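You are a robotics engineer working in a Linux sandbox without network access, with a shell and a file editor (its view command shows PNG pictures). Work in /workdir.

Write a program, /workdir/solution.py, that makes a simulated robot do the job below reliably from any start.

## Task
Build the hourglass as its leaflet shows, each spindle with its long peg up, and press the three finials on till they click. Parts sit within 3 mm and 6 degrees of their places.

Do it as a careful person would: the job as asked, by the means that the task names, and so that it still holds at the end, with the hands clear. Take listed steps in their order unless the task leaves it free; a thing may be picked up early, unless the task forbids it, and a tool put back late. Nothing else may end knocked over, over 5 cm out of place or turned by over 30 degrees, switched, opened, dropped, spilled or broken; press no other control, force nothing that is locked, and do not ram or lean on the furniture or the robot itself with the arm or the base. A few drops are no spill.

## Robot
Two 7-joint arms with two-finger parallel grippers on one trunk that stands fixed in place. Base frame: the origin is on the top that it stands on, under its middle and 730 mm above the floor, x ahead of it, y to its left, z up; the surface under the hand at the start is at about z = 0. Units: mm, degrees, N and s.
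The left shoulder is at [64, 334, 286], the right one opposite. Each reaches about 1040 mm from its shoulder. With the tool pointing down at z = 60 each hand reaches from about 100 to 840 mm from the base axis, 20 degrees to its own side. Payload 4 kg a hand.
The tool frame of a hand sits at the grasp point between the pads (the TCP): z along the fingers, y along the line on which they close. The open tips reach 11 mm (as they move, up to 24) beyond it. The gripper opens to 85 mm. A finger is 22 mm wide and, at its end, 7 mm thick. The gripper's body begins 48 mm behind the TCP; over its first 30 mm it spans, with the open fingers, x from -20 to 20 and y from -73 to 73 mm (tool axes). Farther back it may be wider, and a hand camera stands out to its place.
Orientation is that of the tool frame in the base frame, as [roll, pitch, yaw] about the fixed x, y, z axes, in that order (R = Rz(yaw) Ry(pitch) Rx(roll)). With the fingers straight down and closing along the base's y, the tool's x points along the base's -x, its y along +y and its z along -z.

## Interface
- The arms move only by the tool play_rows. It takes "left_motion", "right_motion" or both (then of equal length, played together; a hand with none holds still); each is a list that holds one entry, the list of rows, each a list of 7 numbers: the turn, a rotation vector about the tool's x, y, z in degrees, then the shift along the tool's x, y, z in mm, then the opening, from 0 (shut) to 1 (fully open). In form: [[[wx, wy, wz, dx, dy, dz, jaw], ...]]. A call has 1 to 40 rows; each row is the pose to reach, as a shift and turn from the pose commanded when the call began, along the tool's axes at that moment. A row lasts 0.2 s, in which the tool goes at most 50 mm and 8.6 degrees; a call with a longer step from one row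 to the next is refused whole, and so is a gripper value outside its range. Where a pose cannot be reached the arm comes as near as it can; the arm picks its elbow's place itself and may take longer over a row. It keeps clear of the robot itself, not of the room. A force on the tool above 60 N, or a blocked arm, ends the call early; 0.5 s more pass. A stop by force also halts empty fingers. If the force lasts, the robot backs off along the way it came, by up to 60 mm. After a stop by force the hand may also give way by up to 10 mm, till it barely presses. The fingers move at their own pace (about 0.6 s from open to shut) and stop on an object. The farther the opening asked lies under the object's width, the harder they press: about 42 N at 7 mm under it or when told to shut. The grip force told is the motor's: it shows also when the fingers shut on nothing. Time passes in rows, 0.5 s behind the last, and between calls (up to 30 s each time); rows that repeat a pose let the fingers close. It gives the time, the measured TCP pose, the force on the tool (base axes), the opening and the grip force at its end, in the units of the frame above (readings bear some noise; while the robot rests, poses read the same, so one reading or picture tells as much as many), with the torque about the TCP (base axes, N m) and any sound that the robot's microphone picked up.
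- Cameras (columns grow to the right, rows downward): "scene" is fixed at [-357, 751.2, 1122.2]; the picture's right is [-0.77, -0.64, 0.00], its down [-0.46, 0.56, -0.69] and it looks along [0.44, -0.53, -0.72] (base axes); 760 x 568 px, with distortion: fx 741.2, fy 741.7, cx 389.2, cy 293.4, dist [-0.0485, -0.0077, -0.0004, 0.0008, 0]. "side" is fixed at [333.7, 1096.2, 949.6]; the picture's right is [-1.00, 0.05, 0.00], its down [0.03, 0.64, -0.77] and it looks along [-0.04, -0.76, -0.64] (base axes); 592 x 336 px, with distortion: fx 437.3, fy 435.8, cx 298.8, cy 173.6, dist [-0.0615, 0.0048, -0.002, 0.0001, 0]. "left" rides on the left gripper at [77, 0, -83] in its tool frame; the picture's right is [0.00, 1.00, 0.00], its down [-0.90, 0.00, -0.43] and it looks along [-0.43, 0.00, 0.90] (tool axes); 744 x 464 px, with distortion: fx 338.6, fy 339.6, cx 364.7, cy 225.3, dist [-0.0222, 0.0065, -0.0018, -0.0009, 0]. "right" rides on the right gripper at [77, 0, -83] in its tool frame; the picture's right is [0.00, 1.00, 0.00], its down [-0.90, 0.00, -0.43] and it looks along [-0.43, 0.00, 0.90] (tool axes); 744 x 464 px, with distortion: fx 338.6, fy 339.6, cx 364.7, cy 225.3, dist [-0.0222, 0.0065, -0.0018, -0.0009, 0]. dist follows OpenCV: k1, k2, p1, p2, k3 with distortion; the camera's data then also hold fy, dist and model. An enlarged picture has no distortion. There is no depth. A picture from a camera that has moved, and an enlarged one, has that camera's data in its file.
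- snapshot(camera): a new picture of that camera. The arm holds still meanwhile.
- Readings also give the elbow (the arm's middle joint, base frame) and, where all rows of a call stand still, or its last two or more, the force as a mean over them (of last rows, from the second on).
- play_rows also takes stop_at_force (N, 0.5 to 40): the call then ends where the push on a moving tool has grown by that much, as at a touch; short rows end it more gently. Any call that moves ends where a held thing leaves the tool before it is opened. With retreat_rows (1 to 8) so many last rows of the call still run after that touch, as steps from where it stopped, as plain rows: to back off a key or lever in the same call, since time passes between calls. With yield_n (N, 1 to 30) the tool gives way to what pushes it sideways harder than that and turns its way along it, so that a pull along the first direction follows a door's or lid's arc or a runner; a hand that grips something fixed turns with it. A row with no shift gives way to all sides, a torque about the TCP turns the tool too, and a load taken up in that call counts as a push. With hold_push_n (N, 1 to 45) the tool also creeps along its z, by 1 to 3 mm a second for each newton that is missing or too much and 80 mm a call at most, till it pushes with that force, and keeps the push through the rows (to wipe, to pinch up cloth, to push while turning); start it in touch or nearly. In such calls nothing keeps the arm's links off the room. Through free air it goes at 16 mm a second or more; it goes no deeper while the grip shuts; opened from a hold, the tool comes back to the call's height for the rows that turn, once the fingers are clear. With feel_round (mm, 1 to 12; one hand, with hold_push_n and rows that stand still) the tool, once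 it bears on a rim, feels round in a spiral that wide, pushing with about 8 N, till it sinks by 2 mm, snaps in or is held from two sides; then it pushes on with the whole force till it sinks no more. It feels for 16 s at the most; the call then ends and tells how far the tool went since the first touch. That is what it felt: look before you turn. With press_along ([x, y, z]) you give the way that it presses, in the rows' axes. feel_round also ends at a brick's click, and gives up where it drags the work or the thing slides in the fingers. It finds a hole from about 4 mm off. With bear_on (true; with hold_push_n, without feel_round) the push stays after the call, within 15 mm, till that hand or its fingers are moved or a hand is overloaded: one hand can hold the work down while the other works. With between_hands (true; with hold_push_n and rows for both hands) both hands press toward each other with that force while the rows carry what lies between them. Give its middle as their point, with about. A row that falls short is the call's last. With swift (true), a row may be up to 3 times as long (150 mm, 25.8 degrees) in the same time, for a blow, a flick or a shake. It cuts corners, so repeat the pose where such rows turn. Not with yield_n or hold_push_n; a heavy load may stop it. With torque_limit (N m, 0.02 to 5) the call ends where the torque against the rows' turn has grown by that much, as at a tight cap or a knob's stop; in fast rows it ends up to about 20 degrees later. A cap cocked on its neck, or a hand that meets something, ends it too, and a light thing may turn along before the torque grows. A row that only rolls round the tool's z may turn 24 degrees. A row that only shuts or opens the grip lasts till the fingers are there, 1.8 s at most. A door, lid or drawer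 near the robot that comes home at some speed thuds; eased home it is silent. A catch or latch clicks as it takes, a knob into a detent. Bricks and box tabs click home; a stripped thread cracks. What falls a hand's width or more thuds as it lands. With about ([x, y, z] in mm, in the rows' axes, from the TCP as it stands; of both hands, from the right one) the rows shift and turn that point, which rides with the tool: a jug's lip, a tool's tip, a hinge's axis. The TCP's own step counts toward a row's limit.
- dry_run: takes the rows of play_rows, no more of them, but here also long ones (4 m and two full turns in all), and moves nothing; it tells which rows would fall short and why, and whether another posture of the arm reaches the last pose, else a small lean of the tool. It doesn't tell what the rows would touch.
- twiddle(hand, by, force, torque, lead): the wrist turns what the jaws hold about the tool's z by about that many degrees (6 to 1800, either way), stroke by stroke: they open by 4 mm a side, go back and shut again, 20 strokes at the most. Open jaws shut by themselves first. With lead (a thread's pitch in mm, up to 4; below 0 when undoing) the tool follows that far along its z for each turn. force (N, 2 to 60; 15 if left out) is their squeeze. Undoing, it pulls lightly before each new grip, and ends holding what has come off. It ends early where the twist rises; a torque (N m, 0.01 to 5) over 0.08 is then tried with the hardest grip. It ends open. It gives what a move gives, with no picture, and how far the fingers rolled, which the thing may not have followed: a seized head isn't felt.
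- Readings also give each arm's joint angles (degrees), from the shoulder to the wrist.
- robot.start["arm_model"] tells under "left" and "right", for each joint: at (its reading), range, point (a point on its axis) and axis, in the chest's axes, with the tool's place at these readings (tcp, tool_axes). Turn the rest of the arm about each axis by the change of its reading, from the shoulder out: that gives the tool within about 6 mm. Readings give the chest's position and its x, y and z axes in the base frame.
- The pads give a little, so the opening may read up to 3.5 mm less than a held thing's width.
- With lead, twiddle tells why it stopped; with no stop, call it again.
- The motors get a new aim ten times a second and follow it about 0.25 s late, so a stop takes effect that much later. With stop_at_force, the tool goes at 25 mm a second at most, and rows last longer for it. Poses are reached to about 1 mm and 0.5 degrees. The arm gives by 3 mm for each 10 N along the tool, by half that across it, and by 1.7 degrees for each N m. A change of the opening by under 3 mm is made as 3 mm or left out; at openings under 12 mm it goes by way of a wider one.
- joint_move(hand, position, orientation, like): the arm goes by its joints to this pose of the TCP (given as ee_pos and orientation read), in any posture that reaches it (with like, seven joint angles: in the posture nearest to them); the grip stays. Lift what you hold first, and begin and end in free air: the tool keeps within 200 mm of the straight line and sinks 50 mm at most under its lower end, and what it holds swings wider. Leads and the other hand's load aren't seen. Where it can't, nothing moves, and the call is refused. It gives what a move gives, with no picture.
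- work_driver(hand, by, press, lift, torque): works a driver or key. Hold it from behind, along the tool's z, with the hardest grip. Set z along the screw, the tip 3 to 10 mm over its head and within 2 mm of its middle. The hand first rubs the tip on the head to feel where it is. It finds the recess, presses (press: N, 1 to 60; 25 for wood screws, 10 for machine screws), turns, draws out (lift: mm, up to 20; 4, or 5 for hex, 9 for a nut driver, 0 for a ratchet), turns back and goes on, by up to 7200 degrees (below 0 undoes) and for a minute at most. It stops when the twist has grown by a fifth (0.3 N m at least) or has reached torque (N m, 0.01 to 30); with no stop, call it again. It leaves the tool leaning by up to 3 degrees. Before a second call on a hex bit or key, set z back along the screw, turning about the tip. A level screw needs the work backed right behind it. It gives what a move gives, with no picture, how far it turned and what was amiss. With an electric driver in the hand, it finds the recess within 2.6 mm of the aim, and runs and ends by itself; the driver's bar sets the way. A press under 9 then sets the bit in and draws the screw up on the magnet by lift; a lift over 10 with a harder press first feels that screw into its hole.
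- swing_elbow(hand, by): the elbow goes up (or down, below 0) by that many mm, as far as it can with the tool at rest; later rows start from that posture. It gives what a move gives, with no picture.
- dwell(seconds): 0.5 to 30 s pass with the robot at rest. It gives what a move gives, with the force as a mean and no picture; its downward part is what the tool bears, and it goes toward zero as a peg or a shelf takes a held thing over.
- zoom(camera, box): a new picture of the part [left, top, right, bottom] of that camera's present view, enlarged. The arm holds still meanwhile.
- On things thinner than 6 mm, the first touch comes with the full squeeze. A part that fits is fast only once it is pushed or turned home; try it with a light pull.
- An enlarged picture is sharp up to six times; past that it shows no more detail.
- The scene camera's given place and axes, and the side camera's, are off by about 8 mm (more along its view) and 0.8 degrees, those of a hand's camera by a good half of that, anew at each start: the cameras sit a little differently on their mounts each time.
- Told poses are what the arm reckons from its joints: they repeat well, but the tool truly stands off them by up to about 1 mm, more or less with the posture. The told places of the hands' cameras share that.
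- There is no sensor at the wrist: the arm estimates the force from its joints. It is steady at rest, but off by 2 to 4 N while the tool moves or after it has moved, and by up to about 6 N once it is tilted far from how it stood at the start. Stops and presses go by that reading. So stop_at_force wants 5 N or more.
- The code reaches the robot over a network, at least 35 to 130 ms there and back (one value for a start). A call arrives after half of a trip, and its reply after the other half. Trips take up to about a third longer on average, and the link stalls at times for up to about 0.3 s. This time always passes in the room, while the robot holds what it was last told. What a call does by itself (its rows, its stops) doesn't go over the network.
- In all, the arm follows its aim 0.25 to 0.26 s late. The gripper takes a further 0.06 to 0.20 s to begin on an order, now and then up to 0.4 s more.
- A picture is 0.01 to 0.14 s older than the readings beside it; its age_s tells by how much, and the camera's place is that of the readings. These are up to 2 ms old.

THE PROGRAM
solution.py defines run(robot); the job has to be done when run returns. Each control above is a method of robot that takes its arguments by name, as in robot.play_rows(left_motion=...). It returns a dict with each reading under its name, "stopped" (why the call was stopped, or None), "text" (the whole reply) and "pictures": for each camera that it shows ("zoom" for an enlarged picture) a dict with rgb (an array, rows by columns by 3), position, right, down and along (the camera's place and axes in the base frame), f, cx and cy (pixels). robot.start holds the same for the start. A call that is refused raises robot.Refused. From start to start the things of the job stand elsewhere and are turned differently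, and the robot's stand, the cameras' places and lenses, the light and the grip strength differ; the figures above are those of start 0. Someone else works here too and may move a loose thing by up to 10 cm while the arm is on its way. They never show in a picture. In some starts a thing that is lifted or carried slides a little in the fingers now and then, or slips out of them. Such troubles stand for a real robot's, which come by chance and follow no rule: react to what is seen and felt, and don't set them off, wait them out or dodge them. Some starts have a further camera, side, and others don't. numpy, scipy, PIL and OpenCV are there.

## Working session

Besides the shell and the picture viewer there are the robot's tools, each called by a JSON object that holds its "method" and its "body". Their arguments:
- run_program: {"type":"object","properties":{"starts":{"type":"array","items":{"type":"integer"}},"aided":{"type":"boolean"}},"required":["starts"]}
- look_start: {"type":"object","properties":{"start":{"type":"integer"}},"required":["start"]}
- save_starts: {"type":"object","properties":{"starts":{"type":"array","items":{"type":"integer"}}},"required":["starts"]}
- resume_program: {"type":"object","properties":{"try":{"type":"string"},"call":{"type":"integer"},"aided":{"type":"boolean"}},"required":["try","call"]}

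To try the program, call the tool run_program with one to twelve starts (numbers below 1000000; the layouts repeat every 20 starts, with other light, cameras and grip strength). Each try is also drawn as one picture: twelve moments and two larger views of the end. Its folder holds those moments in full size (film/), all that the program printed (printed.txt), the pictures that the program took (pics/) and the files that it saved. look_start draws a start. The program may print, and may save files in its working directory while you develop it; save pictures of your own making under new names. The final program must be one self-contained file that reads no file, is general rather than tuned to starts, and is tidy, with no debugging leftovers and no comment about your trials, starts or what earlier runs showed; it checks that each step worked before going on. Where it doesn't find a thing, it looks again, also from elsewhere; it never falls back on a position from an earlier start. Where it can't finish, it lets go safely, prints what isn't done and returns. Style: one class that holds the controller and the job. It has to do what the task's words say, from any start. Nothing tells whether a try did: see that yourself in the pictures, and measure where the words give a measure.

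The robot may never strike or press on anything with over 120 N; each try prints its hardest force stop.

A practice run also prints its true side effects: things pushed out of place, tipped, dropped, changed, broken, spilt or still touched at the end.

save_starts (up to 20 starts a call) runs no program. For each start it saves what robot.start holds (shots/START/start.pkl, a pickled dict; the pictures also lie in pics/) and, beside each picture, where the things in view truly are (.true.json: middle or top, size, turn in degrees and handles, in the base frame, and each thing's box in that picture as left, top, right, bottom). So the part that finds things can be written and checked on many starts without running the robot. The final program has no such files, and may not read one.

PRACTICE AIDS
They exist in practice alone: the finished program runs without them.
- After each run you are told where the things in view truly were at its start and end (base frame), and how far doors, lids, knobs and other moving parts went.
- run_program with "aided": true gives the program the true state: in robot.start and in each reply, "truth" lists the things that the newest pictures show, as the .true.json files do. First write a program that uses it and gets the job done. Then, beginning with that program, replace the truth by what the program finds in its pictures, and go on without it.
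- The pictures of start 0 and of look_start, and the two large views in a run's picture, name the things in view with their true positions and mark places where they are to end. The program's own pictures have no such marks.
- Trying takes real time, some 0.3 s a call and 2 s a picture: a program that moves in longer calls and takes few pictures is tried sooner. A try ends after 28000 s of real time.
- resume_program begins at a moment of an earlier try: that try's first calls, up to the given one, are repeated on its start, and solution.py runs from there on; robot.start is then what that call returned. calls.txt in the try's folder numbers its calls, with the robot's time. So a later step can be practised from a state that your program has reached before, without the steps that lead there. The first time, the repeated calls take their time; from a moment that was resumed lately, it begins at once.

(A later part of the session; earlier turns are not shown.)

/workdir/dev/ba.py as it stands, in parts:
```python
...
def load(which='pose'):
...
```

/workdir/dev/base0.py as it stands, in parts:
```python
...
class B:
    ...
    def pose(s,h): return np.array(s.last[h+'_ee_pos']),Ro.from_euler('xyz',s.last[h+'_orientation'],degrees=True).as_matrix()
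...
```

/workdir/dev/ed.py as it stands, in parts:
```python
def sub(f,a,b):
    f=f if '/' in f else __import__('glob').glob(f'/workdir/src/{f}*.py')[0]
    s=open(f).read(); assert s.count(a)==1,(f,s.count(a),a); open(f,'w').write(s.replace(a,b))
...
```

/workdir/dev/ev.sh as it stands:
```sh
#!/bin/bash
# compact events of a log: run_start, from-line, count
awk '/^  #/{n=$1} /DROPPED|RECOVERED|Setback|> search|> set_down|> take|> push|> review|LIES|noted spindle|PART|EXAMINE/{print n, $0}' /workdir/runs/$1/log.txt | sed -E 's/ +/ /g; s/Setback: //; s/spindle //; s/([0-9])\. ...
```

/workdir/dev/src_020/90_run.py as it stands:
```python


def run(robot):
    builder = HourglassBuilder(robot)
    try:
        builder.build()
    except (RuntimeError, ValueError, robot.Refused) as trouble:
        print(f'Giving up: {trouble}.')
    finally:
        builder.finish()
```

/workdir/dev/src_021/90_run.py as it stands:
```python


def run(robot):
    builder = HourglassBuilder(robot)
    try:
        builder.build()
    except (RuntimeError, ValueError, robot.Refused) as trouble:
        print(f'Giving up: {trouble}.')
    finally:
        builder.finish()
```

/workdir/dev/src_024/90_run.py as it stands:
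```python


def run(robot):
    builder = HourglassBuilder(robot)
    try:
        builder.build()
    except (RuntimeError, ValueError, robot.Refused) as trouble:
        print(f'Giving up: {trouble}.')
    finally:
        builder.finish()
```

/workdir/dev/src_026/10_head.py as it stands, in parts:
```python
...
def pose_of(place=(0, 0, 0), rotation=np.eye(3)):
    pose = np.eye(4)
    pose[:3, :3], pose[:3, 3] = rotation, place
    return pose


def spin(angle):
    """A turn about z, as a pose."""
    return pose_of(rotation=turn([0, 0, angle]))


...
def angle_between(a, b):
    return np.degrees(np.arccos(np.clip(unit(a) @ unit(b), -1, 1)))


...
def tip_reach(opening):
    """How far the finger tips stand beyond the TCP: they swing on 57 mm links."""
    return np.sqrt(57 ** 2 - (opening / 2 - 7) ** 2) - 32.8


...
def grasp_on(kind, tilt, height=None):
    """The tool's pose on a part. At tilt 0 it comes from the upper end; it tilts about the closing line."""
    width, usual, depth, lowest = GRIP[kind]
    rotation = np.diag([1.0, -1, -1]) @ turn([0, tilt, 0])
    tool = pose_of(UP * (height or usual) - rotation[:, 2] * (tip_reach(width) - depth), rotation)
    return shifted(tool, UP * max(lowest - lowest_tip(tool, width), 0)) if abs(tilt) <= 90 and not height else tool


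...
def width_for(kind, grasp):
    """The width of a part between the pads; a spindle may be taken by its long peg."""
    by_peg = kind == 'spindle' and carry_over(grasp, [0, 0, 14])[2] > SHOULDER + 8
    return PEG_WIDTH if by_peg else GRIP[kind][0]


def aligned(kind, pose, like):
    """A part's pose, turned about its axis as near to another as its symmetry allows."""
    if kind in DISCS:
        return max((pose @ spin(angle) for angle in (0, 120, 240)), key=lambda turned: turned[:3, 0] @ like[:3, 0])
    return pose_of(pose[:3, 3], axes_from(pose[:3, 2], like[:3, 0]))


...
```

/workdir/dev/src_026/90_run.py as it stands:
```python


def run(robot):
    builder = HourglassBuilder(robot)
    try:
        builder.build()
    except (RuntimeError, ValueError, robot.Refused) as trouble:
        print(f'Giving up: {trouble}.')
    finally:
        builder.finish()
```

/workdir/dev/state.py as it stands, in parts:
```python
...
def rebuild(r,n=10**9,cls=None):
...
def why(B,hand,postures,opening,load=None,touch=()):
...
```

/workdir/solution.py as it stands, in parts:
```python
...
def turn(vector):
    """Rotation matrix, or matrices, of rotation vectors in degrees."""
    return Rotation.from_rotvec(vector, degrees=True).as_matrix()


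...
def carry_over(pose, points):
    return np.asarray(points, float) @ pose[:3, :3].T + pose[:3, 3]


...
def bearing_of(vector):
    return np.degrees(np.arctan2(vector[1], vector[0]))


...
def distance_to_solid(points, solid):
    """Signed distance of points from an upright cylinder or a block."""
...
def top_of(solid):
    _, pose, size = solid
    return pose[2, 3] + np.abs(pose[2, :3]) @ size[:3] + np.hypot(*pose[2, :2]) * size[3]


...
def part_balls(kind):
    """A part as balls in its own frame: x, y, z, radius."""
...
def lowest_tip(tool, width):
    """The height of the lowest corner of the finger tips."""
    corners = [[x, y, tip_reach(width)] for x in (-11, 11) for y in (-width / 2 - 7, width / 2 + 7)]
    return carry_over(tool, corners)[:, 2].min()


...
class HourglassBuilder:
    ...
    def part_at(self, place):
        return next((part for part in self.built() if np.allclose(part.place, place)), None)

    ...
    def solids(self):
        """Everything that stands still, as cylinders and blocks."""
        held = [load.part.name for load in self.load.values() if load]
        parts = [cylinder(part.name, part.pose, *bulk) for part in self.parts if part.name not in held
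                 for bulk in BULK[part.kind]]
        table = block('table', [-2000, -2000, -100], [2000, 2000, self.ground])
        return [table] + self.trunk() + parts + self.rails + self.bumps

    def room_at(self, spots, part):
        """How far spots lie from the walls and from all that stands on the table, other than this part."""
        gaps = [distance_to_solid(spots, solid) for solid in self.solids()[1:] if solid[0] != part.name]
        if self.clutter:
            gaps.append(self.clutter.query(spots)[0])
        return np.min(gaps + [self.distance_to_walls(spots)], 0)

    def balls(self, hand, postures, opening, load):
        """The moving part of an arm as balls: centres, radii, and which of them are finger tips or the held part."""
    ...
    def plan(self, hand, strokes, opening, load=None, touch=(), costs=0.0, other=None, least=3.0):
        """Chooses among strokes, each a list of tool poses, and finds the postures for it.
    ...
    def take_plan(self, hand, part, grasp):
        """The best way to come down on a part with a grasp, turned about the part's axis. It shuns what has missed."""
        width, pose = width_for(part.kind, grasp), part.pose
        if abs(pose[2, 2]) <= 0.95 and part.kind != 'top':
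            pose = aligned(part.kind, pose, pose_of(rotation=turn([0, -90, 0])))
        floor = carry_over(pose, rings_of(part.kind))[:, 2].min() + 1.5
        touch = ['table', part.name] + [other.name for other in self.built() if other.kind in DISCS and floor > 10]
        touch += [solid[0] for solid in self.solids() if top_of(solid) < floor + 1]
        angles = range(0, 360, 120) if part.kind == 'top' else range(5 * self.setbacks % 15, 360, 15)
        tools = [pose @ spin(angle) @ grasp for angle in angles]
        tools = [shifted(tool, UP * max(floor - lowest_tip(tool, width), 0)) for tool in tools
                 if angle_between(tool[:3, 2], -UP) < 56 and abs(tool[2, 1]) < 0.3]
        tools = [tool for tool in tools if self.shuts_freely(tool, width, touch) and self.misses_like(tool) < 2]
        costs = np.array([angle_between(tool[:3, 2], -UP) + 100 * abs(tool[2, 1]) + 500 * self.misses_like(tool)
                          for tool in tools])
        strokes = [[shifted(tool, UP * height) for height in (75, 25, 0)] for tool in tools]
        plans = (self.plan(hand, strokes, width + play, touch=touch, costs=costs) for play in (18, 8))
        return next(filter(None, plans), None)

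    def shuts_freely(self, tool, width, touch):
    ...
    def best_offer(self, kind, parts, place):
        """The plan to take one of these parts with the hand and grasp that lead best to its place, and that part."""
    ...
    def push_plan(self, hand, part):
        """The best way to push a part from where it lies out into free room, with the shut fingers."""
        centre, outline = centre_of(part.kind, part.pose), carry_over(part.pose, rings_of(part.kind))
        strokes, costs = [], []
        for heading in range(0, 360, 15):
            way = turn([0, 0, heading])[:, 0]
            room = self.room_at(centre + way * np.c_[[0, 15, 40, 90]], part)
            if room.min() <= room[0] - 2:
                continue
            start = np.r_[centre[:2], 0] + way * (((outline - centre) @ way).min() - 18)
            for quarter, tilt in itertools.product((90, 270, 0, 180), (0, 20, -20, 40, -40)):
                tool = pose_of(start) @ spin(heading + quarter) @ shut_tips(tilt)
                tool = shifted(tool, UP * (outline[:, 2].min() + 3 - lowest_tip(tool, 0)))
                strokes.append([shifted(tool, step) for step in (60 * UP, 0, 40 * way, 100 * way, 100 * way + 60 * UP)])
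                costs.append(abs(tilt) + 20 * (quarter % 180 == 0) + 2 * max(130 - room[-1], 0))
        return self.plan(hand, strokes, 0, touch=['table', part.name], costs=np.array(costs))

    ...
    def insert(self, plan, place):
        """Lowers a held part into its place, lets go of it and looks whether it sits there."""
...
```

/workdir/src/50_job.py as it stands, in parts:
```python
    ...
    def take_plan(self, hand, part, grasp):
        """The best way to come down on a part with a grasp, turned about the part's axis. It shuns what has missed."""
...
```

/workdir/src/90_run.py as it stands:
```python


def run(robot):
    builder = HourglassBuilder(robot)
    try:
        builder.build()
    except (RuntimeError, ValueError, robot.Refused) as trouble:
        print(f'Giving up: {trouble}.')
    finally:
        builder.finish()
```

{"method": "run_program", "body": {"starts": [1000,1002,1005,1006,1009,1012,1013,1016,1001,1004,1007,1010], "aided": true}}

```text
start 1000: the program ran to its end; ended at 4383 s after 1135 calls; force stops 0; side effects: none; picture: runs/027_start1000/film.png
truly, at the start (base frame, mm): hourglass foot middle [153.0, -100.0, 11.0], turned -11.0 degrees; cork seat middle [288.0, -281.0, 7.0], turned 142.0 degrees; sand glass middle [206.0, -271.0, 72.0], turned -70.0 degrees; knobbed hourglass top middle [343.0, -102.0, 16.0], turned -147.0 degrees; turned spindle middle [456.0, 268.0, 21.0], turned -122.0 degrees; turned spindle middle [429.0, 225.0, 21.0], turned -122.0 degrees; turned spindle middle [403.0, 183.0, 21.0], turned -122.0 degrees; acorn finial middle [281.0, 355.0, 13.0], turned 73.0 degrees; acorn finial middle [305.0, 464.0, 13.0], turned -13.0 degrees; acorn finial middle [208.0,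 9.0, 13.0], turned -36.0 degrees; hourglass leaflet middle [558.0, -257.0, 133.0], turned -89.0 degrees; spindle cradle middle [423.0, 229.0, 9.0], turned -122.0 degrees
truly, at the end (base frame, mm): hourglass foot middle [153.0, -100.0, 11.0], turned -11.0 degrees; cork seat middle [288.0, -281.0, 7.0], turned 142.0 degrees; sand glass middle [206.0, -271.0, 72.0], turned -70.0 degrees; knobbed hourglass top middle [343.0, -102.0, 16.0], turned -147.0 degrees; turned spindle middle [162.0, -56.0, 100.0], turned 106.0 degrees; turned spindle middle [187.0, -129.0, 100.0], turned -56.0 degrees; turned spindle middle [607.0, -54.0, 11.0], turned -63.0 degrees; acorn finial middle [281.0, 355.0, 13.0], turned 73.0 degrees; acorn finial middle [305.0, 464.0, 13.0], turned -13.0 degrees; acorn finial middle [208.0, 9.0, 13.0], turned -36.0 degrees; spindle cradle middle [530.0, 408.0, 9.0], turned -117.0 degrees; hourglass leaflet middle [583.0, -253.0, 133.0], turned -94.0 degrees
truly, parts that move: window sash turns from 0 (shut) to 80 (open) degrees: 0 at the start, 0 to 0 on the way, 0 at the end
0 5 0 0 | 12 0 1 2 | X calls 1134 real 10229 cpu 3023

start 1002: the program ran to its end; ended at 1700 s after 576 calls; force stops 0; side effects: none; picture: runs/027_start1002/film.png
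truly, at the start (base frame, mm): hourglass foot middle [465.0, 116.0, 11.0], turned 78.0 degrees; cork seat middle [291.0, 25.0, 7.0], turned -13.0 degrees; sand glass middle [262.0, -147.0, 72.0], turned 74.0 degrees; knobbed hourglass top middle [431.0, -211.0, 16.0], turned 104.0 degrees; turned spindle middle [369.0, 387.0, 21.0], turned -116.0 degrees; turned spindle middle [348.0, 342.0, 21.0], turned -116.0 degrees; turned spindle middle [326.0, 297.0, 21.0], turned -116.0 degrees; acorn finial middle [207.0, 174.0, 13.0], turned 89.0 degrees; acorn finial middle [288.0, 193.0, 13.0], turned -153.0 degrees; acorn finial middle [168.0, -12.0, 13.0], turned 103.0 degrees; spindle cradle middle [341.0, 346.0, 9.0], turned -116.0 degrees; hourglass leaflet middle [634.0, -210.0, 133.0], turned -90.0 degrees; turned bowl middle [435.0, 720.0, 28.0], turned -90.0 degrees; chuck leaflet middle [634.0, 790.0, 133.0], turned -90.0 degrees; centring plug middle [280.0, 725.0, 13.0], turned -90.0 degrees
truly, at the end (base frame, mm): hourglass foot middle [465.0, 116.0, 11.0], turned 78.0 degrees; cork seat middle [291.0, 25.0, 7.0], turned -13.0 degrees; sand glass middle [262.0, -147.0, 72.0], turned 74.0 degrees; knobbed hourglass top middle [431.0, -211.0, 16.0], turned 104.0 degrees; turned spindle middle [421.0, 126.0, 100.0], turned -162.0 degrees; turned spindle middle [479.0, 74.0, 100.0], turned -75.0 degrees; turned spindle middle [495.0, 150.0, 100.0], turned -110.0 degrees; acorn finial middle [206.0, 172.0, 13.0], turned 89.0 degrees; acorn finial middle [272.0, 142.0, 13.0], turned -142.0 degrees; acorn finial middle [168.0, -12.0, 13.0], turned 103.0 degrees; spindle cradle middle [343.0, 345.0, 9.0], turned -116.0 degrees; hourglass leaflet middle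 [634.0, -210.0, 133.0], turned -90.0 degrees
0 0 0 0 | 0 0 8 0 | 0 0 0 0 | calls 575 real 5815 cpu 1012

start 1005: the program ran to its end; ended at 1906 s after 620 calls; force stops 0; side effects: none; picture: runs/027_start1005/film.png
truly, at the start (base frame, mm): hourglass foot middle [387.0, -165.0, 11.0], turned 80.0 degrees; cork seat middle [215.0, 245.0, 7.0], turned 141.0 degrees; sand glass middle [398.0, 205.0, 72.0], turned -160.0 degrees; knobbed hourglass top middle [213.0, 61.0, 16.0], turned -45.0 degrees; turned spindle middle [280.0, 520.0, 21.0], turned -70.0 degrees; turned spindle middle [297.0, 474.0, 21.0], turned -70.0 degrees; turned spindle middle [314.0, 427.0, 21.0], turned -70.0 degrees; acorn finial middle [150.0, 390.0, 13.0], turned 72.0 degrees; acorn finial middle [546.0, 261.0, 13.0], turned 43.0 degrees; acorn finial middle [303.0, 276.0, 13.0], turned -47.0 degrees; spindle cradle middle [290.0, 471.0, 9.0], turned -70.0 degrees; hourglass leaflet middle [633.0, -5.0, 133.0], turned -90.0 degrees; turned bowl middle [435.0, 870.0, 28.0], turned -90.0 degrees; chuck leaflet middle [634.0, 940.0, 133.0], turned -90.0 degrees; centring plug middle [280.0, 875.0, 13.0], turned -90.0 degrees
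truly, at the end (base frame, mm): hourglass foot middle [386.0, -165.0, 11.0], turned 80.0 degrees; cork seat middle [215.0, 245.0, 7.0], turned 141.0 degrees; sand glass middle [398.0, 205.0, 72.0], turned -160.0 degrees; knobbed hourglass top middle [213.0, 61.0, 16.0], turned -45.0 degrees; turned spindle middle [342.0, -158.0, 100.0], turned 65.0 degrees; turned spindle middle [402.0, -208.0, 100.0], turned -139.0 degrees; turned spindle middle [415.0, -130.0, 100.0], turned 98.0 degrees; acorn finial middle [138.0, 404.0, 13.0], turned 79.0 degrees; acorn finial middle [546.0, 261.0, 13.0], turned 43.0 degrees; acorn finial middle [303.0, 276.0, 13.0], turned -47.0 degrees; spindle cradle middle [294.0, 474.0, 9.0], turned -74.0 degrees
0 0 3 0 | 6 0 0 0 | 0 2 0 0 | calls 618 real 5939 cpu 1067

start 1006: the program ran to its end; ended at 1540 s after 552 calls; force stops 0; side effects: none; picture: runs/027_start1006/film.png
truly, at the start (base frame, mm): hourglass foot middle [266.0, 196.0, 11.0], turned 27.0 degrees; cork seat middle [304.0, -381.0, 7.0], turned 133.0 degrees; sand glass middle [350.0, -48.0, 72.0], turned 164.0 degrees; knobbed hourglass top middle [205.0, -180.0, 16.0], turned -94.0 degrees; turned spindle middle [318.0, 438.0, 21.0], turned -81.0 degrees; turned spindle middle [326.0, 388.0, 21.0], turned -81.0 degrees; turned spindle middle [334.0, 339.0, 21.0], turned -81.0 degrees; acorn finial middle [539.0, 129.0, 13.0], turned 157.0 degrees; acorn finial middle [432.0, 117.0, 13.0], turned 107.0 degrees; acorn finial middle [123.0, 272.0, 13.0], turned -169.0 degrees; turned bowl middle [435.0, 770.0, 28.0], turned -90.0 degrees; chuck leaflet middle [634.0, 840.0, 133.0], turned -90.0 degrees; spindle cradle middle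 [318.0, 387.0, 9.0], turned -81.0 degrees; centring plug middle [280.0, 775.0, 13.0], turned -90.0 degrees; hourglass leaflet middle [590.0, -221.0, 133.0], turned -85.0 degrees
truly, at the end (base frame, mm): hourglass foot middle [266.0, 196.0, 11.0], turned 26.0 degrees; cork seat middle [304.0, -381.0, 7.0], turned 133.0 degrees; sand glass middle [350.0, -48.0, 72.0], turned 164.0 degrees; knobbed hourglass top middle [205.0, -180.0, 16.0], turned -94.0 degrees; turned spindle middle [311.0, 193.0, 100.0], turned 102.0 degrees; turned spindle middle [241.0, 158.0, 100.0], turned -4.0 degrees; turned spindle middle [246.0, 236.0, 100.0], turned -146.0 degrees; acorn finial middle [539.0, 129.0, 13.0], turned 157.0 degrees; acorn finial middle [432.0, 117.0, 13.0], turned 107.0 degrees; acorn finial middle [123.0, 272.0, 13.0], turned -169.0 degrees; hourglass leaflet middle [590.0, -221.0, 133.0], turned -85.0 degrees; spindle cradle middle [320.0, 390.0, 9.0], turned -81.0 degrees
0 0 0 0 | 0 0 0 0 | 0 0 0 0 | calls 551 real 4431 cpu 673

start 1009: the program ran to its end; ended at 1584 s after 555 calls; force stops 0; side effects: none; picture: runs/027_start1009/film.png
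truly, at the start (base frame, mm): hourglass foot middle [241.0, -299.0, 11.0], turned -95.0 degrees; cork seat middle [147.0, -456.0, 7.0], turned -61.0 degrees; sand glass middle [114.0, -805.0, 72.0], turned 55.0 degrees; knobbed hourglass top middle [78.0, -594.0, 16.0], turned 105.0 degrees; turned spindle middle [330.0, -73.0, 21.0], turned -92.0 degrees; turned spindle middle [328.0, -123.0, 21.0], turned -92.0 degrees; turned spindle middle [326.0, -173.0, 21.0], turned -92.0 degrees; acorn finial middle [412.0, -312.0, 13.0], turned 5.0 degrees; acorn finial middle [10.0, -124.0, 13.0], turned -152.0 degrees; acorn finial middle [278.0, 22.0, 13.0], turned 45.0 degrees; hourglass leaflet middle [411.0, -684.0, 133.0], turned -104.0 degrees; spindle cradle middle [321.0, -122.0, 9.0], turned -92.0 degrees; turned bowl middle [335.0, 270.0, 28.0], turned -90.0 degrees
truly, at the end (base frame, mm): hourglass foot middle [241.0, -299.0, 11.0], turned -95.0 degrees; cork seat middle [147.0, -456.0, 7.0], turned -61.0 degrees; sand glass middle [114.0, -805.0, 72.0], turned 55.0 degrees; knobbed hourglass top middle [78.0, -594.0, 16.0], turned 105.0 degrees; turned spindle middle [215.0, -337.0, 100.0], turned 177.0 degrees; turned spindle middle [221.0, -259.0, 100.0], turned 160.0 degrees; turned spindle middle [285.0, -303.0, 100.0], turned 56.0 degrees; acorn finial middle [412.0, -312.0, 13.0], turned 5.0 degrees; acorn finial middle [10.0, -124.0, 13.0], turned -152.0 degrees; acorn finial middle [278.0, 22.0, 13.0], turned 45.0 degrees; chuck leaflet middle [534.0, 340.0, 133.0], turned -90.0 degrees; turned bowl middle [335.0, 270.0, 28.0], turned -90.0 degrees; hourglass leaflet middle [411.0, -684.0, 133.0], turned -104.0 degrees; centring plug middle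 [180.0, 275.0, 13.0], turned -90.0 degrees
0 0 0 0 | 0 0 0 0 | 0 0 0 0 | calls 555 real 5643 cpu 910

start 1012: the program ran to its end; ended at 1259 s after 371 calls; force stops 0; side effects: none; picture: runs/027_start1012/film.png
truly, at the start (base frame, mm): hourglass foot middle [228.0, -325.0, 11.0], turned 150.0 degrees; cork seat middle [383.0, -101.0, 7.0], turned 18.0 degrees; sand glass middle [438.0, -464.0, 72.0], turned 100.0 degrees; knobbed hourglass top middle [481.0, -267.0, 16.0], turned -88.0 degrees; turned spindle middle [204.0, 30.0, 21.0], turned -55.0 degrees; turned spindle middle [232.0, -11.0, 21.0], turned -55.0 degrees; turned spindle middle [261.0, -52.0, 21.0], turned -55.0 degrees; acorn finial middle [395.0, 124.0, 13.0], turned -82.0 degrees; acorn finial middle [70.0, 119.0, 13.0], turned 66.0 degrees; acorn finial middle [284.0, -161.0, 13.0], turned -121.0 degrees; spindle cradle middle [226.0, -15.0, 9.0], turned -55.0 degrees; hourglass leaflet middle [622.0, -61.0, 133.0], turned -45.0 degrees
truly, at the end (base frame, mm): hourglass foot middle [229.0, -325.0, 11.0], turned 150.0 degrees; cork seat middle [383.0, -101.0, 7.0], turned 18.0 degrees; sand glass middle [438.0, -464.0, 72.0], turned 100.0 degrees; knobbed hourglass top middle [481.0, -267.0, 16.0], turned -88.0 degrees; turned spindle middle [116.0, 67.0, 21.0], turned -56.0 degrees; turned spindle middle [206.0, -286.0, 100.0], turned 52.0 degrees; turned spindle middle [140.0, 52.0, 18.0], turned 122.0 degrees; acorn finial middle [395.0, 124.0, 13.0], turned -82.0 degrees; acorn finial middle [70.0, 119.0, 13.0], turned 66.0 degrees; acorn finial middle [284.0, -161.0, 13.0], turned -121.0 degrees
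truly, parts that move: window sash turns from 0 (shut) to 80 (open) degrees: 0 at the start, 0 to 0 on the way, 0 at the end
0 0 0 6 | X calls 371 real 4839 cpu 791

start 1013: the program ran to its end; ended at 1456 s after 476 calls; force stops 0; side effects: none; picture: runs/027_start1013/film.png
truly, at the start (base frame, mm): hourglass foot middle [354.0, -126.0, 11.0], turned -70.0 degrees; cork seat middle [172.0, -230.0, 7.0], turned -96.0 degrees; sand glass middle [200.0, -296.0, 72.0], turned -100.0 degrees; knobbed hourglass top middle [389.0, -450.0, 16.0], turned 15.0 degrees; turned spindle middle [484.0, 168.0, 21.0], turned -79.0 degrees; turned spindle middle [493.0, 119.0, 21.0], turned -79.0 degrees; turned spindle middle [502.0, 70.0, 21.0], turned -79.0 degrees; acorn finial middle [201.0, -98.0, 13.0], turned -30.0 degrees; acorn finial middle [248.0, 258.0, 13.0], turned 129.0 degrees; acorn finial middle [211.0, 58.0, 13.0], turned -35.0 degrees; hourglass leaflet middle [605.0, -286.0, 133.0], turned -94.0 degrees; spindle cradle middle [485.0, 118.0, 9.0], turned -79.0 degrees
truly, at the end (base frame, mm): hourglass foot middle [353.0, -126.0, 11.0], turned -70.0 degrees; cork seat middle [172.0, -230.0, 7.0], turned -96.0 degrees; sand glass middle [200.0, -296.0, 72.0], turned -100.0 degrees; knobbed hourglass top middle [389.0, -450.0, 16.0], turned 15.0 degrees; turned spindle middle [345.0, -171.0, 100.0], turned -84.0 degrees; turned spindle middle [396.0, -111.0, 100.0], turned 99.0 degrees; turned spindle middle [319.0, -97.0, 100.0], turned -119.0 degrees; acorn finial middle [201.0, -98.0, 13.0], turned -30.0 degrees; acorn finial middle [248.0, 258.0, 13.0], turned 129.0 degrees; acorn finial middle [211.0, 58.0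, 13.0], turned -35.0 degrees; hourglass leaflet middle [605.0, -286.0, 133.0], turned -94.0 degrees; turned bowl middle [435.0, 570.0, 28.0], turned -90.0 degrees; chuck leaflet middle [634.0, 640.0, 133.0], turned -90.0 degrees; centring plug middle [280.0, 575.0, 13.0], turned -90.0 degrees
0 0 0 0 | 0 0 0 0 | 0 0 0 0 | calls 475 real 5308 cpu 884

start 1016: the program ran to its end; ended at 1368 s after 456 calls; force stops 0; side effects: none; picture: runs/027_start1016/film.png
truly, at the start (base frame, mm): hourglass foot middle [340.0, -161.0, 11.0], turned -159.0 degrees; cork seat middle [97.0, -190.0, 7.0], turned 28.0 degrees; sand glass middle [177.0, -287.0, 72.0], turned -127.0 degrees; knobbed hourglass top middle [289.0, -446.0, 16.0], turned 9.0 degrees; turned spindle middle [380.0, 231.0, 21.0], turned -109.0 degrees; turned spindle middle [364.0, 184.0, 21.0], turned -109.0 degrees; turned spindle middle [348.0, 137.0, 21.0], turned -109.0 degrees; acorn finial middle [140.0, -19.0, 13.0], turned 164.0 degrees; acorn finial middle [253.0, 2.0, 13.0], turned 128.0 degrees; acorn finial middle [204.0, -212.0, 13.0], turned -88.0 degrees; hourglass leaflet middle [534.0, -360.0, 133.0], turned -90.0 degrees; spindle cradle middle [357.0, 186.0, 9.0], turned -109.0 degrees
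truly, at the end (base frame, mm): hourglass foot middle [339.0, -161.0, 11.0], turned -159.0 degrees; cork seat middle [97.0, -190.0, 7.0], turned 28.0 degrees; sand glass middle [177.0, -287.0, 72.0], turned -127.0 degrees; knobbed hourglass top middle [289.0, -446.0, 16.0], turned 9.0 degrees; turned spindle middle [368.0, -127.0, 100.0], turned -11.0 degrees; turned spindle middle [355.0, -204.0, 100.0], turned 153.0 degrees; turned spindle middle [295.0, -154.0, 100.0], turned -157.0 degrees; acorn finial middle [140.0, -19.0, 13.0], turned 164.0 degrees; acorn finial middle [253.0, 2.0, 13.0], turned 128.0 degrees; acorn finial middle [204.0, -212.0, 13.0], turned -88.0 degrees; hourglass leaflet middle [534.0, -360.0, 133.0], turned -90.0 degrees; chuck leaflet middle [534.0, 640.0, 133.0], turned -90.0 degrees; turned bowl middle [335.0, 570.0, 28.0], turned -90.0 degrees
0 0 0 0 | 0 0 0 0 | 0 0 0 0 | calls 456 real 4742 cpu 750

start 1001: the program ran to its end; ended at 1681 s after 551 calls; force stops 0; side effects: none; picture: runs/027_start1001/film.png
truly, at the start (base frame, mm): hourglass foot middle [306.0, -104.0, 11.0], turned -72.0 degrees; cork seat middle [422.0, -34.0, 7.0], turned -101.0 degrees; sand glass middle [204.0, -306.0, 72.0], turned 153.0 degrees; knobbed hourglass top middle [364.0, -341.0, 16.0], turned 75.0 degrees; turned spindle middle [519.0, 166.0, 21.0], turned -113.0 degrees; turned spindle middle [500.0, 120.0, 21.0], turned -113.0 degrees; turned spindle middle [480.0, 74.0, 21.0], turned -113.0 degrees; acorn finial middle [481.0, -53.0, 13.0], turned -60.0 degrees; acorn finial middle [199.0, 375.0, 13.0], turned -94.0 degrees; acorn finial middle [446.0, 362.0, 13.0], turned -51.0 degrees; spindle cradle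 middle [493.0, 122.0, 9.0], turned -113.0 degrees; hourglass leaflet middle [623.0, -284.0, 133.0], turned -90.0 degrees
truly, at the end (base frame, mm): hourglass foot middle [306.0, -104.0, 11.0], turned -72.0 degrees; cork seat middle [414.0, -38.0, 7.0], turned -104.0 degrees; sand glass middle [204.0, -306.0, 72.0], turned 153.0 degrees; knobbed hourglass top middle [364.0, -341.0, 16.0], turned 75.0 degrees; turned spindle middle [272.0, -74.0, 100.0], turned -147.0 degrees; turned spindle middle [297.0, -148.0, 100.0], turned 166.0 degrees; turned spindle middle [349.0, -90.0, 100.0], turned 17.0 degrees; acorn finial middle [435.0, -96.0, 13.0], turned -61.0 degrees; acorn finial middle [199.0, 375.0, 13.0], turned -94.0 degrees; acorn finial middle [446.0, 362.0, 13.0], turned -51.0 degrees; hourglass leaflet middle [623.0, -284.0, 133.0], turned -90.0 degrees; turned bowl middle [435.0, 670.0, 28.0], turned -90.0 degrees
0 0 0 0 | 0 0 0 6 | 1 0 0 0 | calls 551 real 5539 cpu 926

start 1004: the program ran to its end; ended at 1416 s after 448 calls; force stops 0; side effects: none; picture: runs/027_start1004/film.png
truly, at the start (base frame, mm): hourglass foot middle [488.0, 38.0, 11.0], turned 2.0 degrees; cork seat middle [253.0, -188.0, 7.0], turned 84.0 degrees; sand glass middle [307.0, -340.0, 72.0], turned -38.0 degrees; knobbed hourglass top middle [434.0, -114.0, 16.0], turned 175.0 degrees; turned spindle middle [410.0, 245.0, 21.0], turned -95.0 degrees; turned spindle middle [405.0, 195.0, 21.0], turned -95.0 degrees; turned spindle middle [401.0, 146.0, 21.0], turned -95.0 degrees; acorn finial middle [280.0, 14.0, 13.0], turned -150.0 degrees; acorn finial middle [238.0, 267.0, 13.0], turned 99.0 degrees; acorn finial middle [436.0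, 364.0, 13.0], turned 111.0 degrees; hourglass leaflet middle [634.0, -310.0, 133.0], turned -90.0 degrees; spindle cradle middle [398.0, 196.0, 9.0], turned -95.0 degrees; turned bowl middle [435.0, 620.0, 28.0], turned -90.0 degrees; chuck leaflet middle [634.0, 690.0, 133.0], turned -90.0 degrees
truly, at the end (base frame, mm): hourglass foot middle [488.0, 38.0, 11.0], turned 2.0 degrees; cork seat middle [253.0, -188.0, 7.0], turned 84.0 degrees; sand glass middle [307.0, -340.0, 72.0], turned -38.0 degrees; knobbed hourglass top middle [434.0, -114.0, 16.0], turned 175.0 degrees; turned spindle middle [450.0, 14.0, 100.0], turned 10.0 degrees; turned spindle middle [528.0, 17.0, 100.0], turned 10.0 degrees; turned spindle middle [733.0, 276.0, 9.0], turned 8.0 degrees; acorn finial middle [280.0, 14.0, 13.0], turned -150.0 degrees; acorn finial middle [238.0, 267.0, 13.0], turned 99.0 degrees; acorn finial middle [436.0, 364.0, 13.0], turned 111.0 degrees; turned bowl middle [435.0, 620.0, 28.0], turned -90.0 degrees
0 0 0 0 | 0 0 0 0 | X calls 448 real 5205 cpu 895

start 1007: the program ran to its end; ended at 1648 s after 535 calls; force stops 0; side effects: none; picture: runs/027_start1007/film.png
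truly, at the start (base frame, mm): hourglass foot middle [308.0, -227.0, 11.0], turned 179.0 degrees; cork seat middle [521.0, -116.0, 7.0], turned 120.0 degrees; sand glass middle [186.0, -349.0, 72.0], turned -43.0 degrees; knobbed hourglass top middle [401.0, -61.0, 16.0], turned -102.0 degrees; turned spindle middle [490.0, 156.0, 21.0], turned -82.0 degrees; turned spindle middle [497.0, 106.0, 21.0], turned -82.0 degrees; turned spindle middle [503.0, 57.0, 21.0], turned -82.0 degrees; acorn finial middle [190.0, -122.0, 13.0], turned 139.0 degrees; acorn finial middle [268.0, 281.0, 13.0], turned 174.0 degrees; acorn finial middle [131.0, -130.0, 13.0], turned 91.0 degrees; spindle cradle middle [489.0, 105.0, 9.0], turned -82.0 degrees; hourglass leaflet middle [564.0, -466.0, 133.0], turned -89.0 degrees
truly, at the end (base frame, mm): hourglass foot middle [308.0, -227.0, 11.0], turned 180.0 degrees; cork seat middle [516.0, -124.0, 7.0], turned 115.0 degrees; sand glass middle [186.0, -349.0, 72.0], turned -43.0 degrees; knobbed hourglass top middle [401.0, -61.0, 16.0], turned -102.0 degrees; turned spindle middle [269.0, -204.0, 100.0], turned -124.0 degrees; turned spindle middle [308.0, -272.0, 100.0], turned -166.0 degrees; turned spindle middle [347.0, -205.0, 100.0], turned -16.0 degrees; acorn finial middle [190.0, -122.0, 13.0], turned 139.0 degrees; acorn finial middle [268.0, 281.0, 13.0], turned 174.0 degrees; acorn finial middle [131.0, -130.0, 13.0], turned 91.0 degrees; hourglass leaflet middle [564.0, -466.0, 133.0], turned -89.0 degrees
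0 0 0 0 | 0 0 0 0 | 0 0 3 0 | calls 535 real 5556 cpu 942

start 1010: the program ran to its end; ended at 1881 s after 593 calls; force stops 0; side effects: none; picture: runs/027_start1010/film.png
truly, at the start (base frame, mm): hourglass foot middle [243.0, -263.0, 11.0], turned -167.0 degrees; cork seat middle [161.0, -172.0, 7.0], turned -51.0 degrees; sand glass middle [282.0, -107.0, 72.0], turned -175.0 degrees; knobbed hourglass top middle [451.0, -299.0, 16.0], turned 32.0 degrees; turned spindle middle [223.0, 201.0, 21.0], turned -62.0 degrees; turned spindle middle [246.0, 156.0, 21.0], turned -62.0 degrees; turned spindle middle [269.0, 112.0, 21.0], turned -62.0 degrees; acorn finial middle [164.0, -27.0, 13.0], turned 103.0 degrees; acorn finial middle [127.0, -81.0, 13.0], turned 75.0 degrees; acorn finial middle [23.0, 231.0, 13.0], turned 50.0 degrees; hourglass leaflet middle [648.0, -69.0, 133.0], turned -49.0 degrees; spindle cradle middle [239.0, 153.0, 9.0], turned -62.0 degrees
truly, at the end (base frame, mm): hourglass foot middle [243.0, -263.0, 11.0], turned -166.0 degrees; cork seat middle [161.0, -172.0, 7.0], turned -51.0 degrees; sand glass middle [282.0, -107.0, 72.0], turned -175.0 degrees; knobbed hourglass top middle [451.0, -299.0, 16.0], turned 32.0 degrees; turned spindle middle [254.0, -307.0, 100.0], turned -99.0 degrees; turned spindle middle [200.0, -250.0, 100.0], turned 104.0 degrees; turned spindle middle [276.0, -232.0, 100.0], turned 110.0 degrees; acorn finial middle [164.0, -27.0, 13.0], turned 103.0 degrees; acorn finial middle [127.0, -81.0, 13.0], turned 75.0 degrees; acorn finial middle [23.0, 231.0, 13.0], turned 50.0 degrees; spindle cradle middle [239.0, 155.0, 9.0], turned -62.0 degrees
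0 0 0 0 | 0 0 0 0 | 0 0 0 0 | calls 593 real 5942 cpu 1026
```

```bash
cd /workdir; dev/ev.sh 027_start1012 240 75 | uniq -c -f1 | cut -c5-; echo; dev/ev.sh 027_start1004 340 30 | uniq -c -f1 | cut -c5-
```

```text
  3 #242 neither hand can get at the spindle.
  1 #242 > take right 11
  1 #247 PART shares 0 0 0 0 0 0 moved [-2 1 0. ] off [-0 -0 0. ] yaw 0 tilt 90.0/90
  1 #254 RECOVERED True 6
  3 #275 neither hand can get at the spindle.
  1 #275 > review 
  4 #282 neither hand can get at the spindle.
  1 #282 > push_clear 12
  1 #290 neither hand can get at the spindle.
  1 #290 > search spindle
  1 #298 EXAMINE [151 106 23] share 0.81
  1 #304 LIES [ 8. 143. 21.] yaw -2 tilt 90
  1 #304 noted 24 [151 106 21. ] off [-0 0. 0. ] yaw -0 tilt 90.0/90
  1 #304 > take left 23
  1 #307 PART shares 0 moved [0. 0. 0.] off [ 44 -77 2. ] yaw 1 tilt 90.0/91
  1 #307 the is not where it was.
  1 #307 > search spindle
  1 #316 EXAMINE [194 105 20] share 0.81
  1 #322 LIES [ 43. 118. 21.] yaw 177 tilt 90
  1 #322 noted 25 [194 106 21. ] off [-0 0 2. ] yaw -0 tilt 90.0/91
  2 #322 neither hand can get at the spindle.
  1 #322 > push_clear 24
  1 #322 neither hand can get at the spindle.
  1 #322 > search spindle
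  1 #332 EXAMINE [150 106 23] share 0.80
  1 #338 LIES [ 7. 144. 21.] yaw -2 tilt 90
  1 #338 noted 26 [150 106 21. ] off [-0 0. 0. ] yaw -0 tilt 90.0/90
  3 #338 neither hand can get at the spindle.
  1 #338 > review 
  4 #345 neither hand can get at the spindle.
  1 #345 > push_clear 25
  1 #353 neither hand can get at the spindle.
  1 #353 > search spindle
  1 #361 EXAMINE [146 56 19] share 0.77
  1 #369 LIES [-26. 104. 21.] yaw 177 tilt 90
  1 #369 noted 27 [145 55 21. ] off [-0 0 3. ] yaw -0 tilt 90.0/91
  1 #369 RECOVERED False 20

  1 #346 RECOVERED True 0
  3 #368 neither hand can get at the spindle.
  1 #368 > review 
  4 #375 neither hand can get at the spindle.
  1 #375 > push_clear 24
  1 #375 neither hand can get at the spindle.
  1 #375 > search spindle
  1 #386 EXAMINE [739 215 6] share 0.69
  1 #392 LIES [339. 48. 9.] yaw -83 tilt 90
  1 #392 noted 27 [738 215 9. ] off [0 0 0. ] yaw 179 tilt 90.0/90
  3 #392 neither hand can get at the spindle.
  1 #392 > push_clear 27
  1 #392 neither hand can get at the spindle.
  1 #392 > search spindle
  1 #403 EXAMINE [738 214 7] share 0.64
  1 #409 LIES [339. 46. 9.] yaw -83 tilt 90
  1 #409 noted 28 [738 214. 9. ] off [ 0 -1 0. ] yaw 179 tilt 90.0/90
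  3 #409 neither hand can get at the spindle.
  1 #409 > review 
  2 #416 neither hand can get at the spindle.
```

```bash
cd /workdir; dev/ev.sh 027_start1000 120 150 | grep -v -E "EXAMINE|PART" | uniq -c -f1 | cut -c5- | head -90
```

```text
  1 #127 noted 11 [396 187 21. ] off [-0 0 0. ] yaw 0 tilt 90.0/90
  1 #127 noted 13 [423 231 21. ] off [0 2 0. ] yaw 0 tilt 90.0/90
  1 #127 noted 14 [449 273 21. ] off [-0. 1 0. ] yaw 0 tilt 90.0/90
  1 #127 > take left 11
  1 #138 RECOVERED True 0
  1 #140 DROPPED [425 236 81] 165.86223126858718
  1 #140 > search spindle
  1 #154 LIES [ 3. 26. 21.] yaw 180 tilt 90
  1 #154 noted 21 [439 251 21. ] off [1 1 0. ] yaw 0 tilt 90.0/90
  3 #154 neither hand can get at the spindle.
  1 #154 > review 
  2 #161 neither hand can get at the spindle.
  1 #161 > take right 21
  1 #173 > set_down right
  1 #181 > take right 21
  1 #190 RECOVERED True 5
  1 #192 DROPPED [456 233 92 ] 189.64230984674285
  1 #192 > search spindle
  1 #207 LIES [25. 34. 22.] yaw -177 tilt 93
  1 #207 noted 22 [461 246 21] off [ 2 1 -0] yaw -180 tilt 92.7/93
  1 #207 > take left 13
  1 #217 > set_down left
  1 #226 > take left 13
  1 #235 RECOVERED True 0
  1 #237 DROPPED [423 241 88] 321.137485401615
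  1 #237 > search spindle
  1 #251 LIES [-22. -17. 21.] yaw -24 tilt 90
  1 #251 noted 23 [395 227 21. ] off [2 0 2. ] yaw -0 tilt 90.0/91
  1 #251 > take left 23
  1 #261 RECOVERED True 0
  3 #283 neither hand can get at the spindle.
  1 #283 > review 
  4 #290 neither hand can get at the spindle.
  1 #290 > push_clear 14
  1 #300 neither hand can get at the spindle.
  1 #300 > search spindle
  1 #315 LIES [ -2. 151. 21.] yaw 2 tilt 90
  1 #315 noted 24 [500 360 21. ] off [-0 0 0. ] yaw 0 tilt 90.0/90
  1 #315 > take left 22
  1 #318 the is not where it was.
  1 #318 > search spindle
  1 #333 LIES [ 22. 135. 21.] yaw -177 tilt 93
  1 #333 noted 25 [512 333 20 ] off [ 1 1 -0] yaw 179 tilt 93.0/93
  2 #333 neither hand can get at the spindle.
  1 #333 > push_clear 24
  1 #342 neither hand can get at the spindle.
  1 #342 > search spindle
  1 #359 LIES [ -5. 256. 21.] yaw 5 tilt 90
  1 #359 noted 26 [553 451 21. ] off [2. 1 0. ] yaw -0 tilt 90.0/90
  1 #359 > take left 26
  1 #369 RECOVERED True 12
  1 #372 DROPPED [487 277 80] 260.39126235594915
  1 #372 > search spindle
  1 #389 LIES [ 21. 232. 21.] yaw -174 tilt 90
  1 #389 noted 27 [562 417 21. ] off [1 1. 3. ] yaw -179 tilt 90.0/91
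  1 #389 > take left 27
  1 #400 RECOVERED True 0
  1 #403 DROPPED [422 213 102] 54.89490676192445
  1 #403 > search spindle
  1 #432 LIES [ 278. -169. 12.] yaw 62 tilt 90
  1 #432 noted 28 [571 -58 12. ] off [2. 2 1. ] yaw 0 tilt 90.0/90
  1 #432 > take left 25
  1 #435 the is not where it was.
  1 #435 > search spindle
  1 #450 LIES [15. 84. 9.] yaw -105 tilt 90
  1 #450 noted 29 [480 294 9. ] off [ 2 2 -2. ] yaw -179 tilt 90.0/92
  1 #450 > take left 29
  1 #460 RECOVERED True 1
  1 #462 DROPPED [461 238 93] 254.7973753451741
  1 #462 > search spindle
  1 #476 LIES [31. 30. 9.] yaw -105 tilt 90
  1 #476 noted 30 [465 239 9. ] off [1 1 0. ] yaw -180 tilt 90.0/90
  2 #476 neither hand can get at the spindle.
  1 #476 > take left 30
  1 #486 RECOVERED True 2
  3 #506 neither hand can get at the spindle.
  1 #506 > review 
  3 #513 neither hand can get at the spindle.
  1 #513 > take left 28
  1 #520 the is not where it was.
  1 #520 > search spindle
  1 #608 LIES [ 301. -151. 12.] yaw 60 tilt 90
  1 #608 noted 31 [600 -55 12. ] off [-0 2 1. ] yaw 1 tilt 90.0/90
  1 #608 > push_clear 31
  1 #608 neither hand can get at the spindle.
  1 #608 > search spindle
  1 #768 a is nowhere to be seen.
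  1 #768 > search spindle
  1 #929 a is nowhere to be seen.
  1 #929 > search spindle
```

```bash
cd /workdir; cat > /tmp/e3.py <<'EOF'
import sys; sys.path.insert(0,'/workdir/dev')
from ed import *
sub('50','''        plans = (self.plan(hand, strokes, width + play, touch=touch, costs=costs) for play in (18, 8))
        return next(filter(None, plans), None)
''','''        fellows = [other.name for other in self.parts if other.kind == part.kind and other.place is None]
        ways = [(18, touch), (8, touch)] + [(6, touch + fellows)] * (self.setbacks > 1)
        plans = (self.plan(hand, strokes, width + play, touch=names, costs=costs) for play, names in ways)
        return next(filter(None, plans), None)
''')
sub('50','''        """The best way to come down on a part with a grasp, turned about the part's axis. It shuns what has missed."""
''','''        """The best way to come down on a part with a grasp, turned about the part's axis.

        It shuns what has missed. Where room is short the fingers open less, and at last they may brush like parts.
        """
''')
sub('50','''        strokes, costs = [], []
        for heading in range(0, 360, 15):
            way = turn([0, 0, heading])[:, 0]
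            room = self.room_at(centre + way * np.c_[[0, 15, 40, 90]], part)
            if room.min() <= room[0] - 2:
                continue
''','''        balls, floor, strokes, costs = np.array(part_balls(part.kind)), outline[:, 2].min(), [], []
        for heading in range(0, 360, 15):
            way = turn([0, 0, heading])[:, 0]
            room = [(self.room_at(carry_over(part.pose, balls[:, :3]) + way * far, part, floor) - balls[:, 3]).min()
                    for far in (0, 15, 40, 90)]
            if min(room[1:]) < min(room[0] + 2, 10):
                continue
''')
sub('50','''UP * (outline[:, 2].min() + 3 - lowest_tip(tool, 0)))''','''UP * (floor + 3 - lowest_tip(tool, 0)))''')
sub('50','''2 * max(130 - room[-1], 0))''','''2 * max(110 - room[-1], 0))''')
sub('30','''    def room_at(self, spots, part):
        """How far spots lie from the walls and from all that stands on the table, other than this part."""
        gaps = [distance_to_solid(spots, solid) for solid in self.solids()[1:] if solid[0] != part.name]
''','''    def room_at(self, spots, part, floor=0):
        """How far spots lie from the walls and from all that stands higher than a floor, other than this part."""
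        gaps = [distance_to_solid(spots, solid) for solid in self.solids()[1:]
                if solid[0] != part.name and top_of(solid) > floor + 2.5]
''')
EOF
python /tmp/e3.py; dev/build.sh src/90_run.py; awk 'length>120' solution.py
cat > dev/t38.py <<'EOF'
import sys; sys.path[:0]=['.','dev']
from state import *
for r,n in (('027_start1000',283),('027_start1000',333),('027_start1012',275),('027_start1012',338),('027_start1000',154),('027_start1004',368),('027_start1005',0),):
    if not n: continue
    B=rebuild(r,n+8); parts=[p for p in B.parts if p.kind=='spindle' and p.place is None]
    print(r,n,[(p.pose[:3,3].round(),round(S.bearing_of(p.pose[:3,2]))) for p in parts])
    place=next(pl for k,pl in S.LEAFLET if k=='spindle' and not B.part_at(pl))
    for sb in (0,2,4):
        B.setbacks=sb; t=time.time(); o=B.best_offer('spindle',parts,place)
        print('  ',sb,o and (o[0].hand,o[0].opening,o[1].name,(np.linalg.inv(o[1].pose)@o[0].poses[-1])[:3,3].round(),round(o[0].cost)),f'{time.time()-t:.1f}s')
    for p in parts: print('   push',[(pl:=B.push_plan(h,p)) and (pl.poses[3]-pl.poses[1])[:3,3].round().tolist() for h in S.HANDS])
EOF
python dev/t38.py
```

```text
027_start1000 283 [(array([450., 274.,  21.]), -32), (array([462., 247.,  22.]), 151)]
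   0 None 0.4s
   2 None 0.4s
   4 None 0.3s
   push [None, None]
   push [None, None]
027_start1000 333 [(array([500., 360.,  21.]), -30)]
   0 ('left', 35.5, 'spindle 12', array([-17.,   0.,  -8.]), 46) 1.0s
   2 ('left', 35.5, 'spindle 12', array([-18.,   1.,  -8.]), 65) 1.0s
   4 ('left', 35.5, 'spindle 12', array([-19.,   2.,  -8.]), 78) 0.7s
   push [[0.0, 100.0, 0.0], [0.0, 100.0, 0.0]]
027_start1012 275 [(array([197.,  25.,  21.]), 35), (array([238.,  29.,  21.]), -147)]
   0 None 2.8s
   2 ('left', 23.5, 'spindle 13', array([-19.,  -2., -62.]), 101) 2.1s
   4 ('left', 23.5, 'spindle 13', array([-18.,  -1., -62.]), 89) 1.9s
   push [None, None]
   push [None, None]
027_start1012 338 [(array([194., 106.,  21.]), -148), (array([151., 107.,  21.]), 33)]
   0 None 8.4s
   2 ('left', 23.5, 'spindle 12', array([-18.,   2., -62.]), 86) 3.3s
   4 ('left', 23.5, 'spindle 12', array([-19.,   3., -62.]), 113) 3.2s
   push [None, None]
   push [None, None]
027_start1000 154 [(array([423., 231.,  21.]), -32), (array([450., 274.,  21.]), -32), (array([440., 251.,  21.]), 148)]
   0 None 8.4s
   2 ('left', 15.8, 'spindle 6', array([-18.,   1.,  87.]), 97) 1.9s
   4 ('left', 23.5, 'spindle 5', array([-19.,   2.,  -7.]), 141) 1.5s
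   push [None, None]
   push [None, None]
   push [None, None]
027_start1004 368 [(array([739., 216.,   9.]), -88)]
   0 None 5.1s
   2 None 6.3s
   4 None 3.8s
   push [[0.0, 100.0, 0.0], [0.0, 100.0, 0.0]]
```

```bash
cd /workdir; cat > /tmp/q2.py <<'EOF'
import sys; sys.path[:0]=['.','dev']
from state import *
B=rebuild('027_start1000',291); parts=[p for p in B.parts if p.kind=='spindle' and p.place is None]; B.setbacks=2
print([(r[1][:3,3].round()) for r in B.rails])
for p in parts:
    print(p.pose[:3,3].round(),p.pose[:3,2].round(2))
    for h in (-7.5,-62,62,87):
        g=S.grasp_on('spindle',90,h); w=S.width_for('spindle',g); pose=S.aligned('spindle',p.pose,S.pose_of(rotation=S.turn([0,-90,0])))
        tools=[t for a in range(0,360,15) if S.angle_between((t:=pose@S.spin(a)@g)[:3,2],-S.UP)<20]
        for t in tools:
            tips=S.carry_over(t,[[0,s*(w/2+6),S.tip_reach(w)-2] for s in (1,-1)])
            print('  ',h,round(S.angle_between(t[:3,2],-S.UP)),sorted((round(S.distance_to_solid(tips,so).min(),1),so[0]) for so in B.solids() if so[0]!=p.name)[:2])
EOF
python /tmp/q2.py; python - <<'EOF'
import pickle
m=pickle.load(open('/workdir/runs/027_start1000/meta.pkl','rb')); print([(x['n'],x['tag'][:3]) for x in m if 280<x['n']<292])
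EOF
```

```text
[array([450., 154.,   8.]), array([343., 220.,   8.]), array([477., 198.,   8.]), array([370., 264.,   8.]), array([503., 241.,   8.]), array([396., 307.,   8.])]
[450. 274.  21.] [ 0.85 -0.53  0.  ]
   -7.5 15 [(np.float64(-5.4), 'spindle 12'), (np.float64(-1.4), 'spindle 12')]
   -7.5 0 [(np.float64(-1.1), 'spindle 12'), (np.float64(2.9), 'spindle 12')]
   -7.5 15 [(np.float64(3.2), 'spindle 12'), (np.float64(7.2), 'spindle 12')]
   -62 15 [(np.float64(-4.0), 'rail'), (np.float64(-0.6), 'spindle 12')]
   -62 0 [(np.float64(-4.0), 'rail'), (np.float64(2.5), 'spindle 12')]
   -62 15 [(np.float64(-4.0), 'rail'), (np.float64(6.8), 'spindle 12')]
   62 15 [(np.float64(-4.0), 'rail'), (np.float64(-2.5), 'spindle 12')]
   62 0 [(np.float64(-4.0), 'rail'), (np.float64(1.4), 'spindle 12')]
   62 15 [(np.float64(-4.0), 'rail'), (np.float64(5.2), 'spindle 12')]
   87 15 [(np.float64(-0.5), 'spindle 12'), (np.float64(3.5), 'spindle 12')]
   87 0 [(np.float64(2.9), 'spindle 12'), (np.float64(6.9), 'spindle 12')]
   87 15 [(np.float64(6.0), 'spindle 12'), (np.float64(10.0), 'spindle 12')]
[462. 247.  22.] [-0.87  0.48 -0.05]
   -7.5 15 [(np.float64(-6.1), 'spindle 5'), (np.float64(-2.1), 'spindle 5')]
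   -7.5 3 [(np.float64(-1.9), 'spindle 5'), (np.float64(2.1), 'spindle 5')]
   -7.5 15 [(np.float64(2.3), 'spindle 5'), (np.float64(6.3), 'spindle 5')]
   -62 15 [(np.float64(-2.3), 'spindle 5'), (np.float64(13.0), 'table')]
   -62 3 [(np.float64(-0.4), 'spindle 5'), (np.float64(16.2), 'spindle 5')]
   -62 15 [(np.float64(3.1), 'spindle 5'), (np.float64(13.0), 'table')]
   62 15 [(np.float64(-2.1), 'spindle 5'), (np.float64(1.9), 'spindle 5')]
   62 3 [(np.float64(2.2), 'spindle 5'), (np.float64(6.2), 'spindle 5')]
   62 15 [(np.float64(6.5), 'spindle 5'), (np.float64(7.3), 'table')]
   87 15 [(np.float64(-4.2), 'rail'), (np.float64(-0.0), 'rail')]
   87 3 [(np.float64(-4.3), 'rail'), (np.float64(-2.5), 'rail')]
   87 15 [(np.float64(-4.1), 'rail'), (np.float64(-3.4), 'rail')]
[(284, 'ins'), (287, 'rev'), (289, 'rev'), (291, 'rev')]
```

```bash
cd /workdir; cat > /tmp/q2.py <<'EOF'
import sys; sys.path[:0]=['.','dev']
from state import *
B=rebuild('027_start1000',291); parts=[p for p in B.parts if p.kind=='spindle' and p.place is None]; B.setbacks=2
p=parts[0]; oc=B.clearance
def cl(hand,postures,opening,load,touch=(),other=None):
    g=oc(hand,postures,opening,load,touch,other); i=g[2::3].argmax()*3+2; print(hand,opening,g[2::3].max().round(1),why(B,hand,postures[i:i+1],opening,load,touch)); return g
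B.clearance=cl
for side in (1,-1):
    print(B.take_plan('left',p,S.grasp_on('spindle',90*side,87)) is not None)
EOF
python /tmp/q2.py
```

```text
False
False
```

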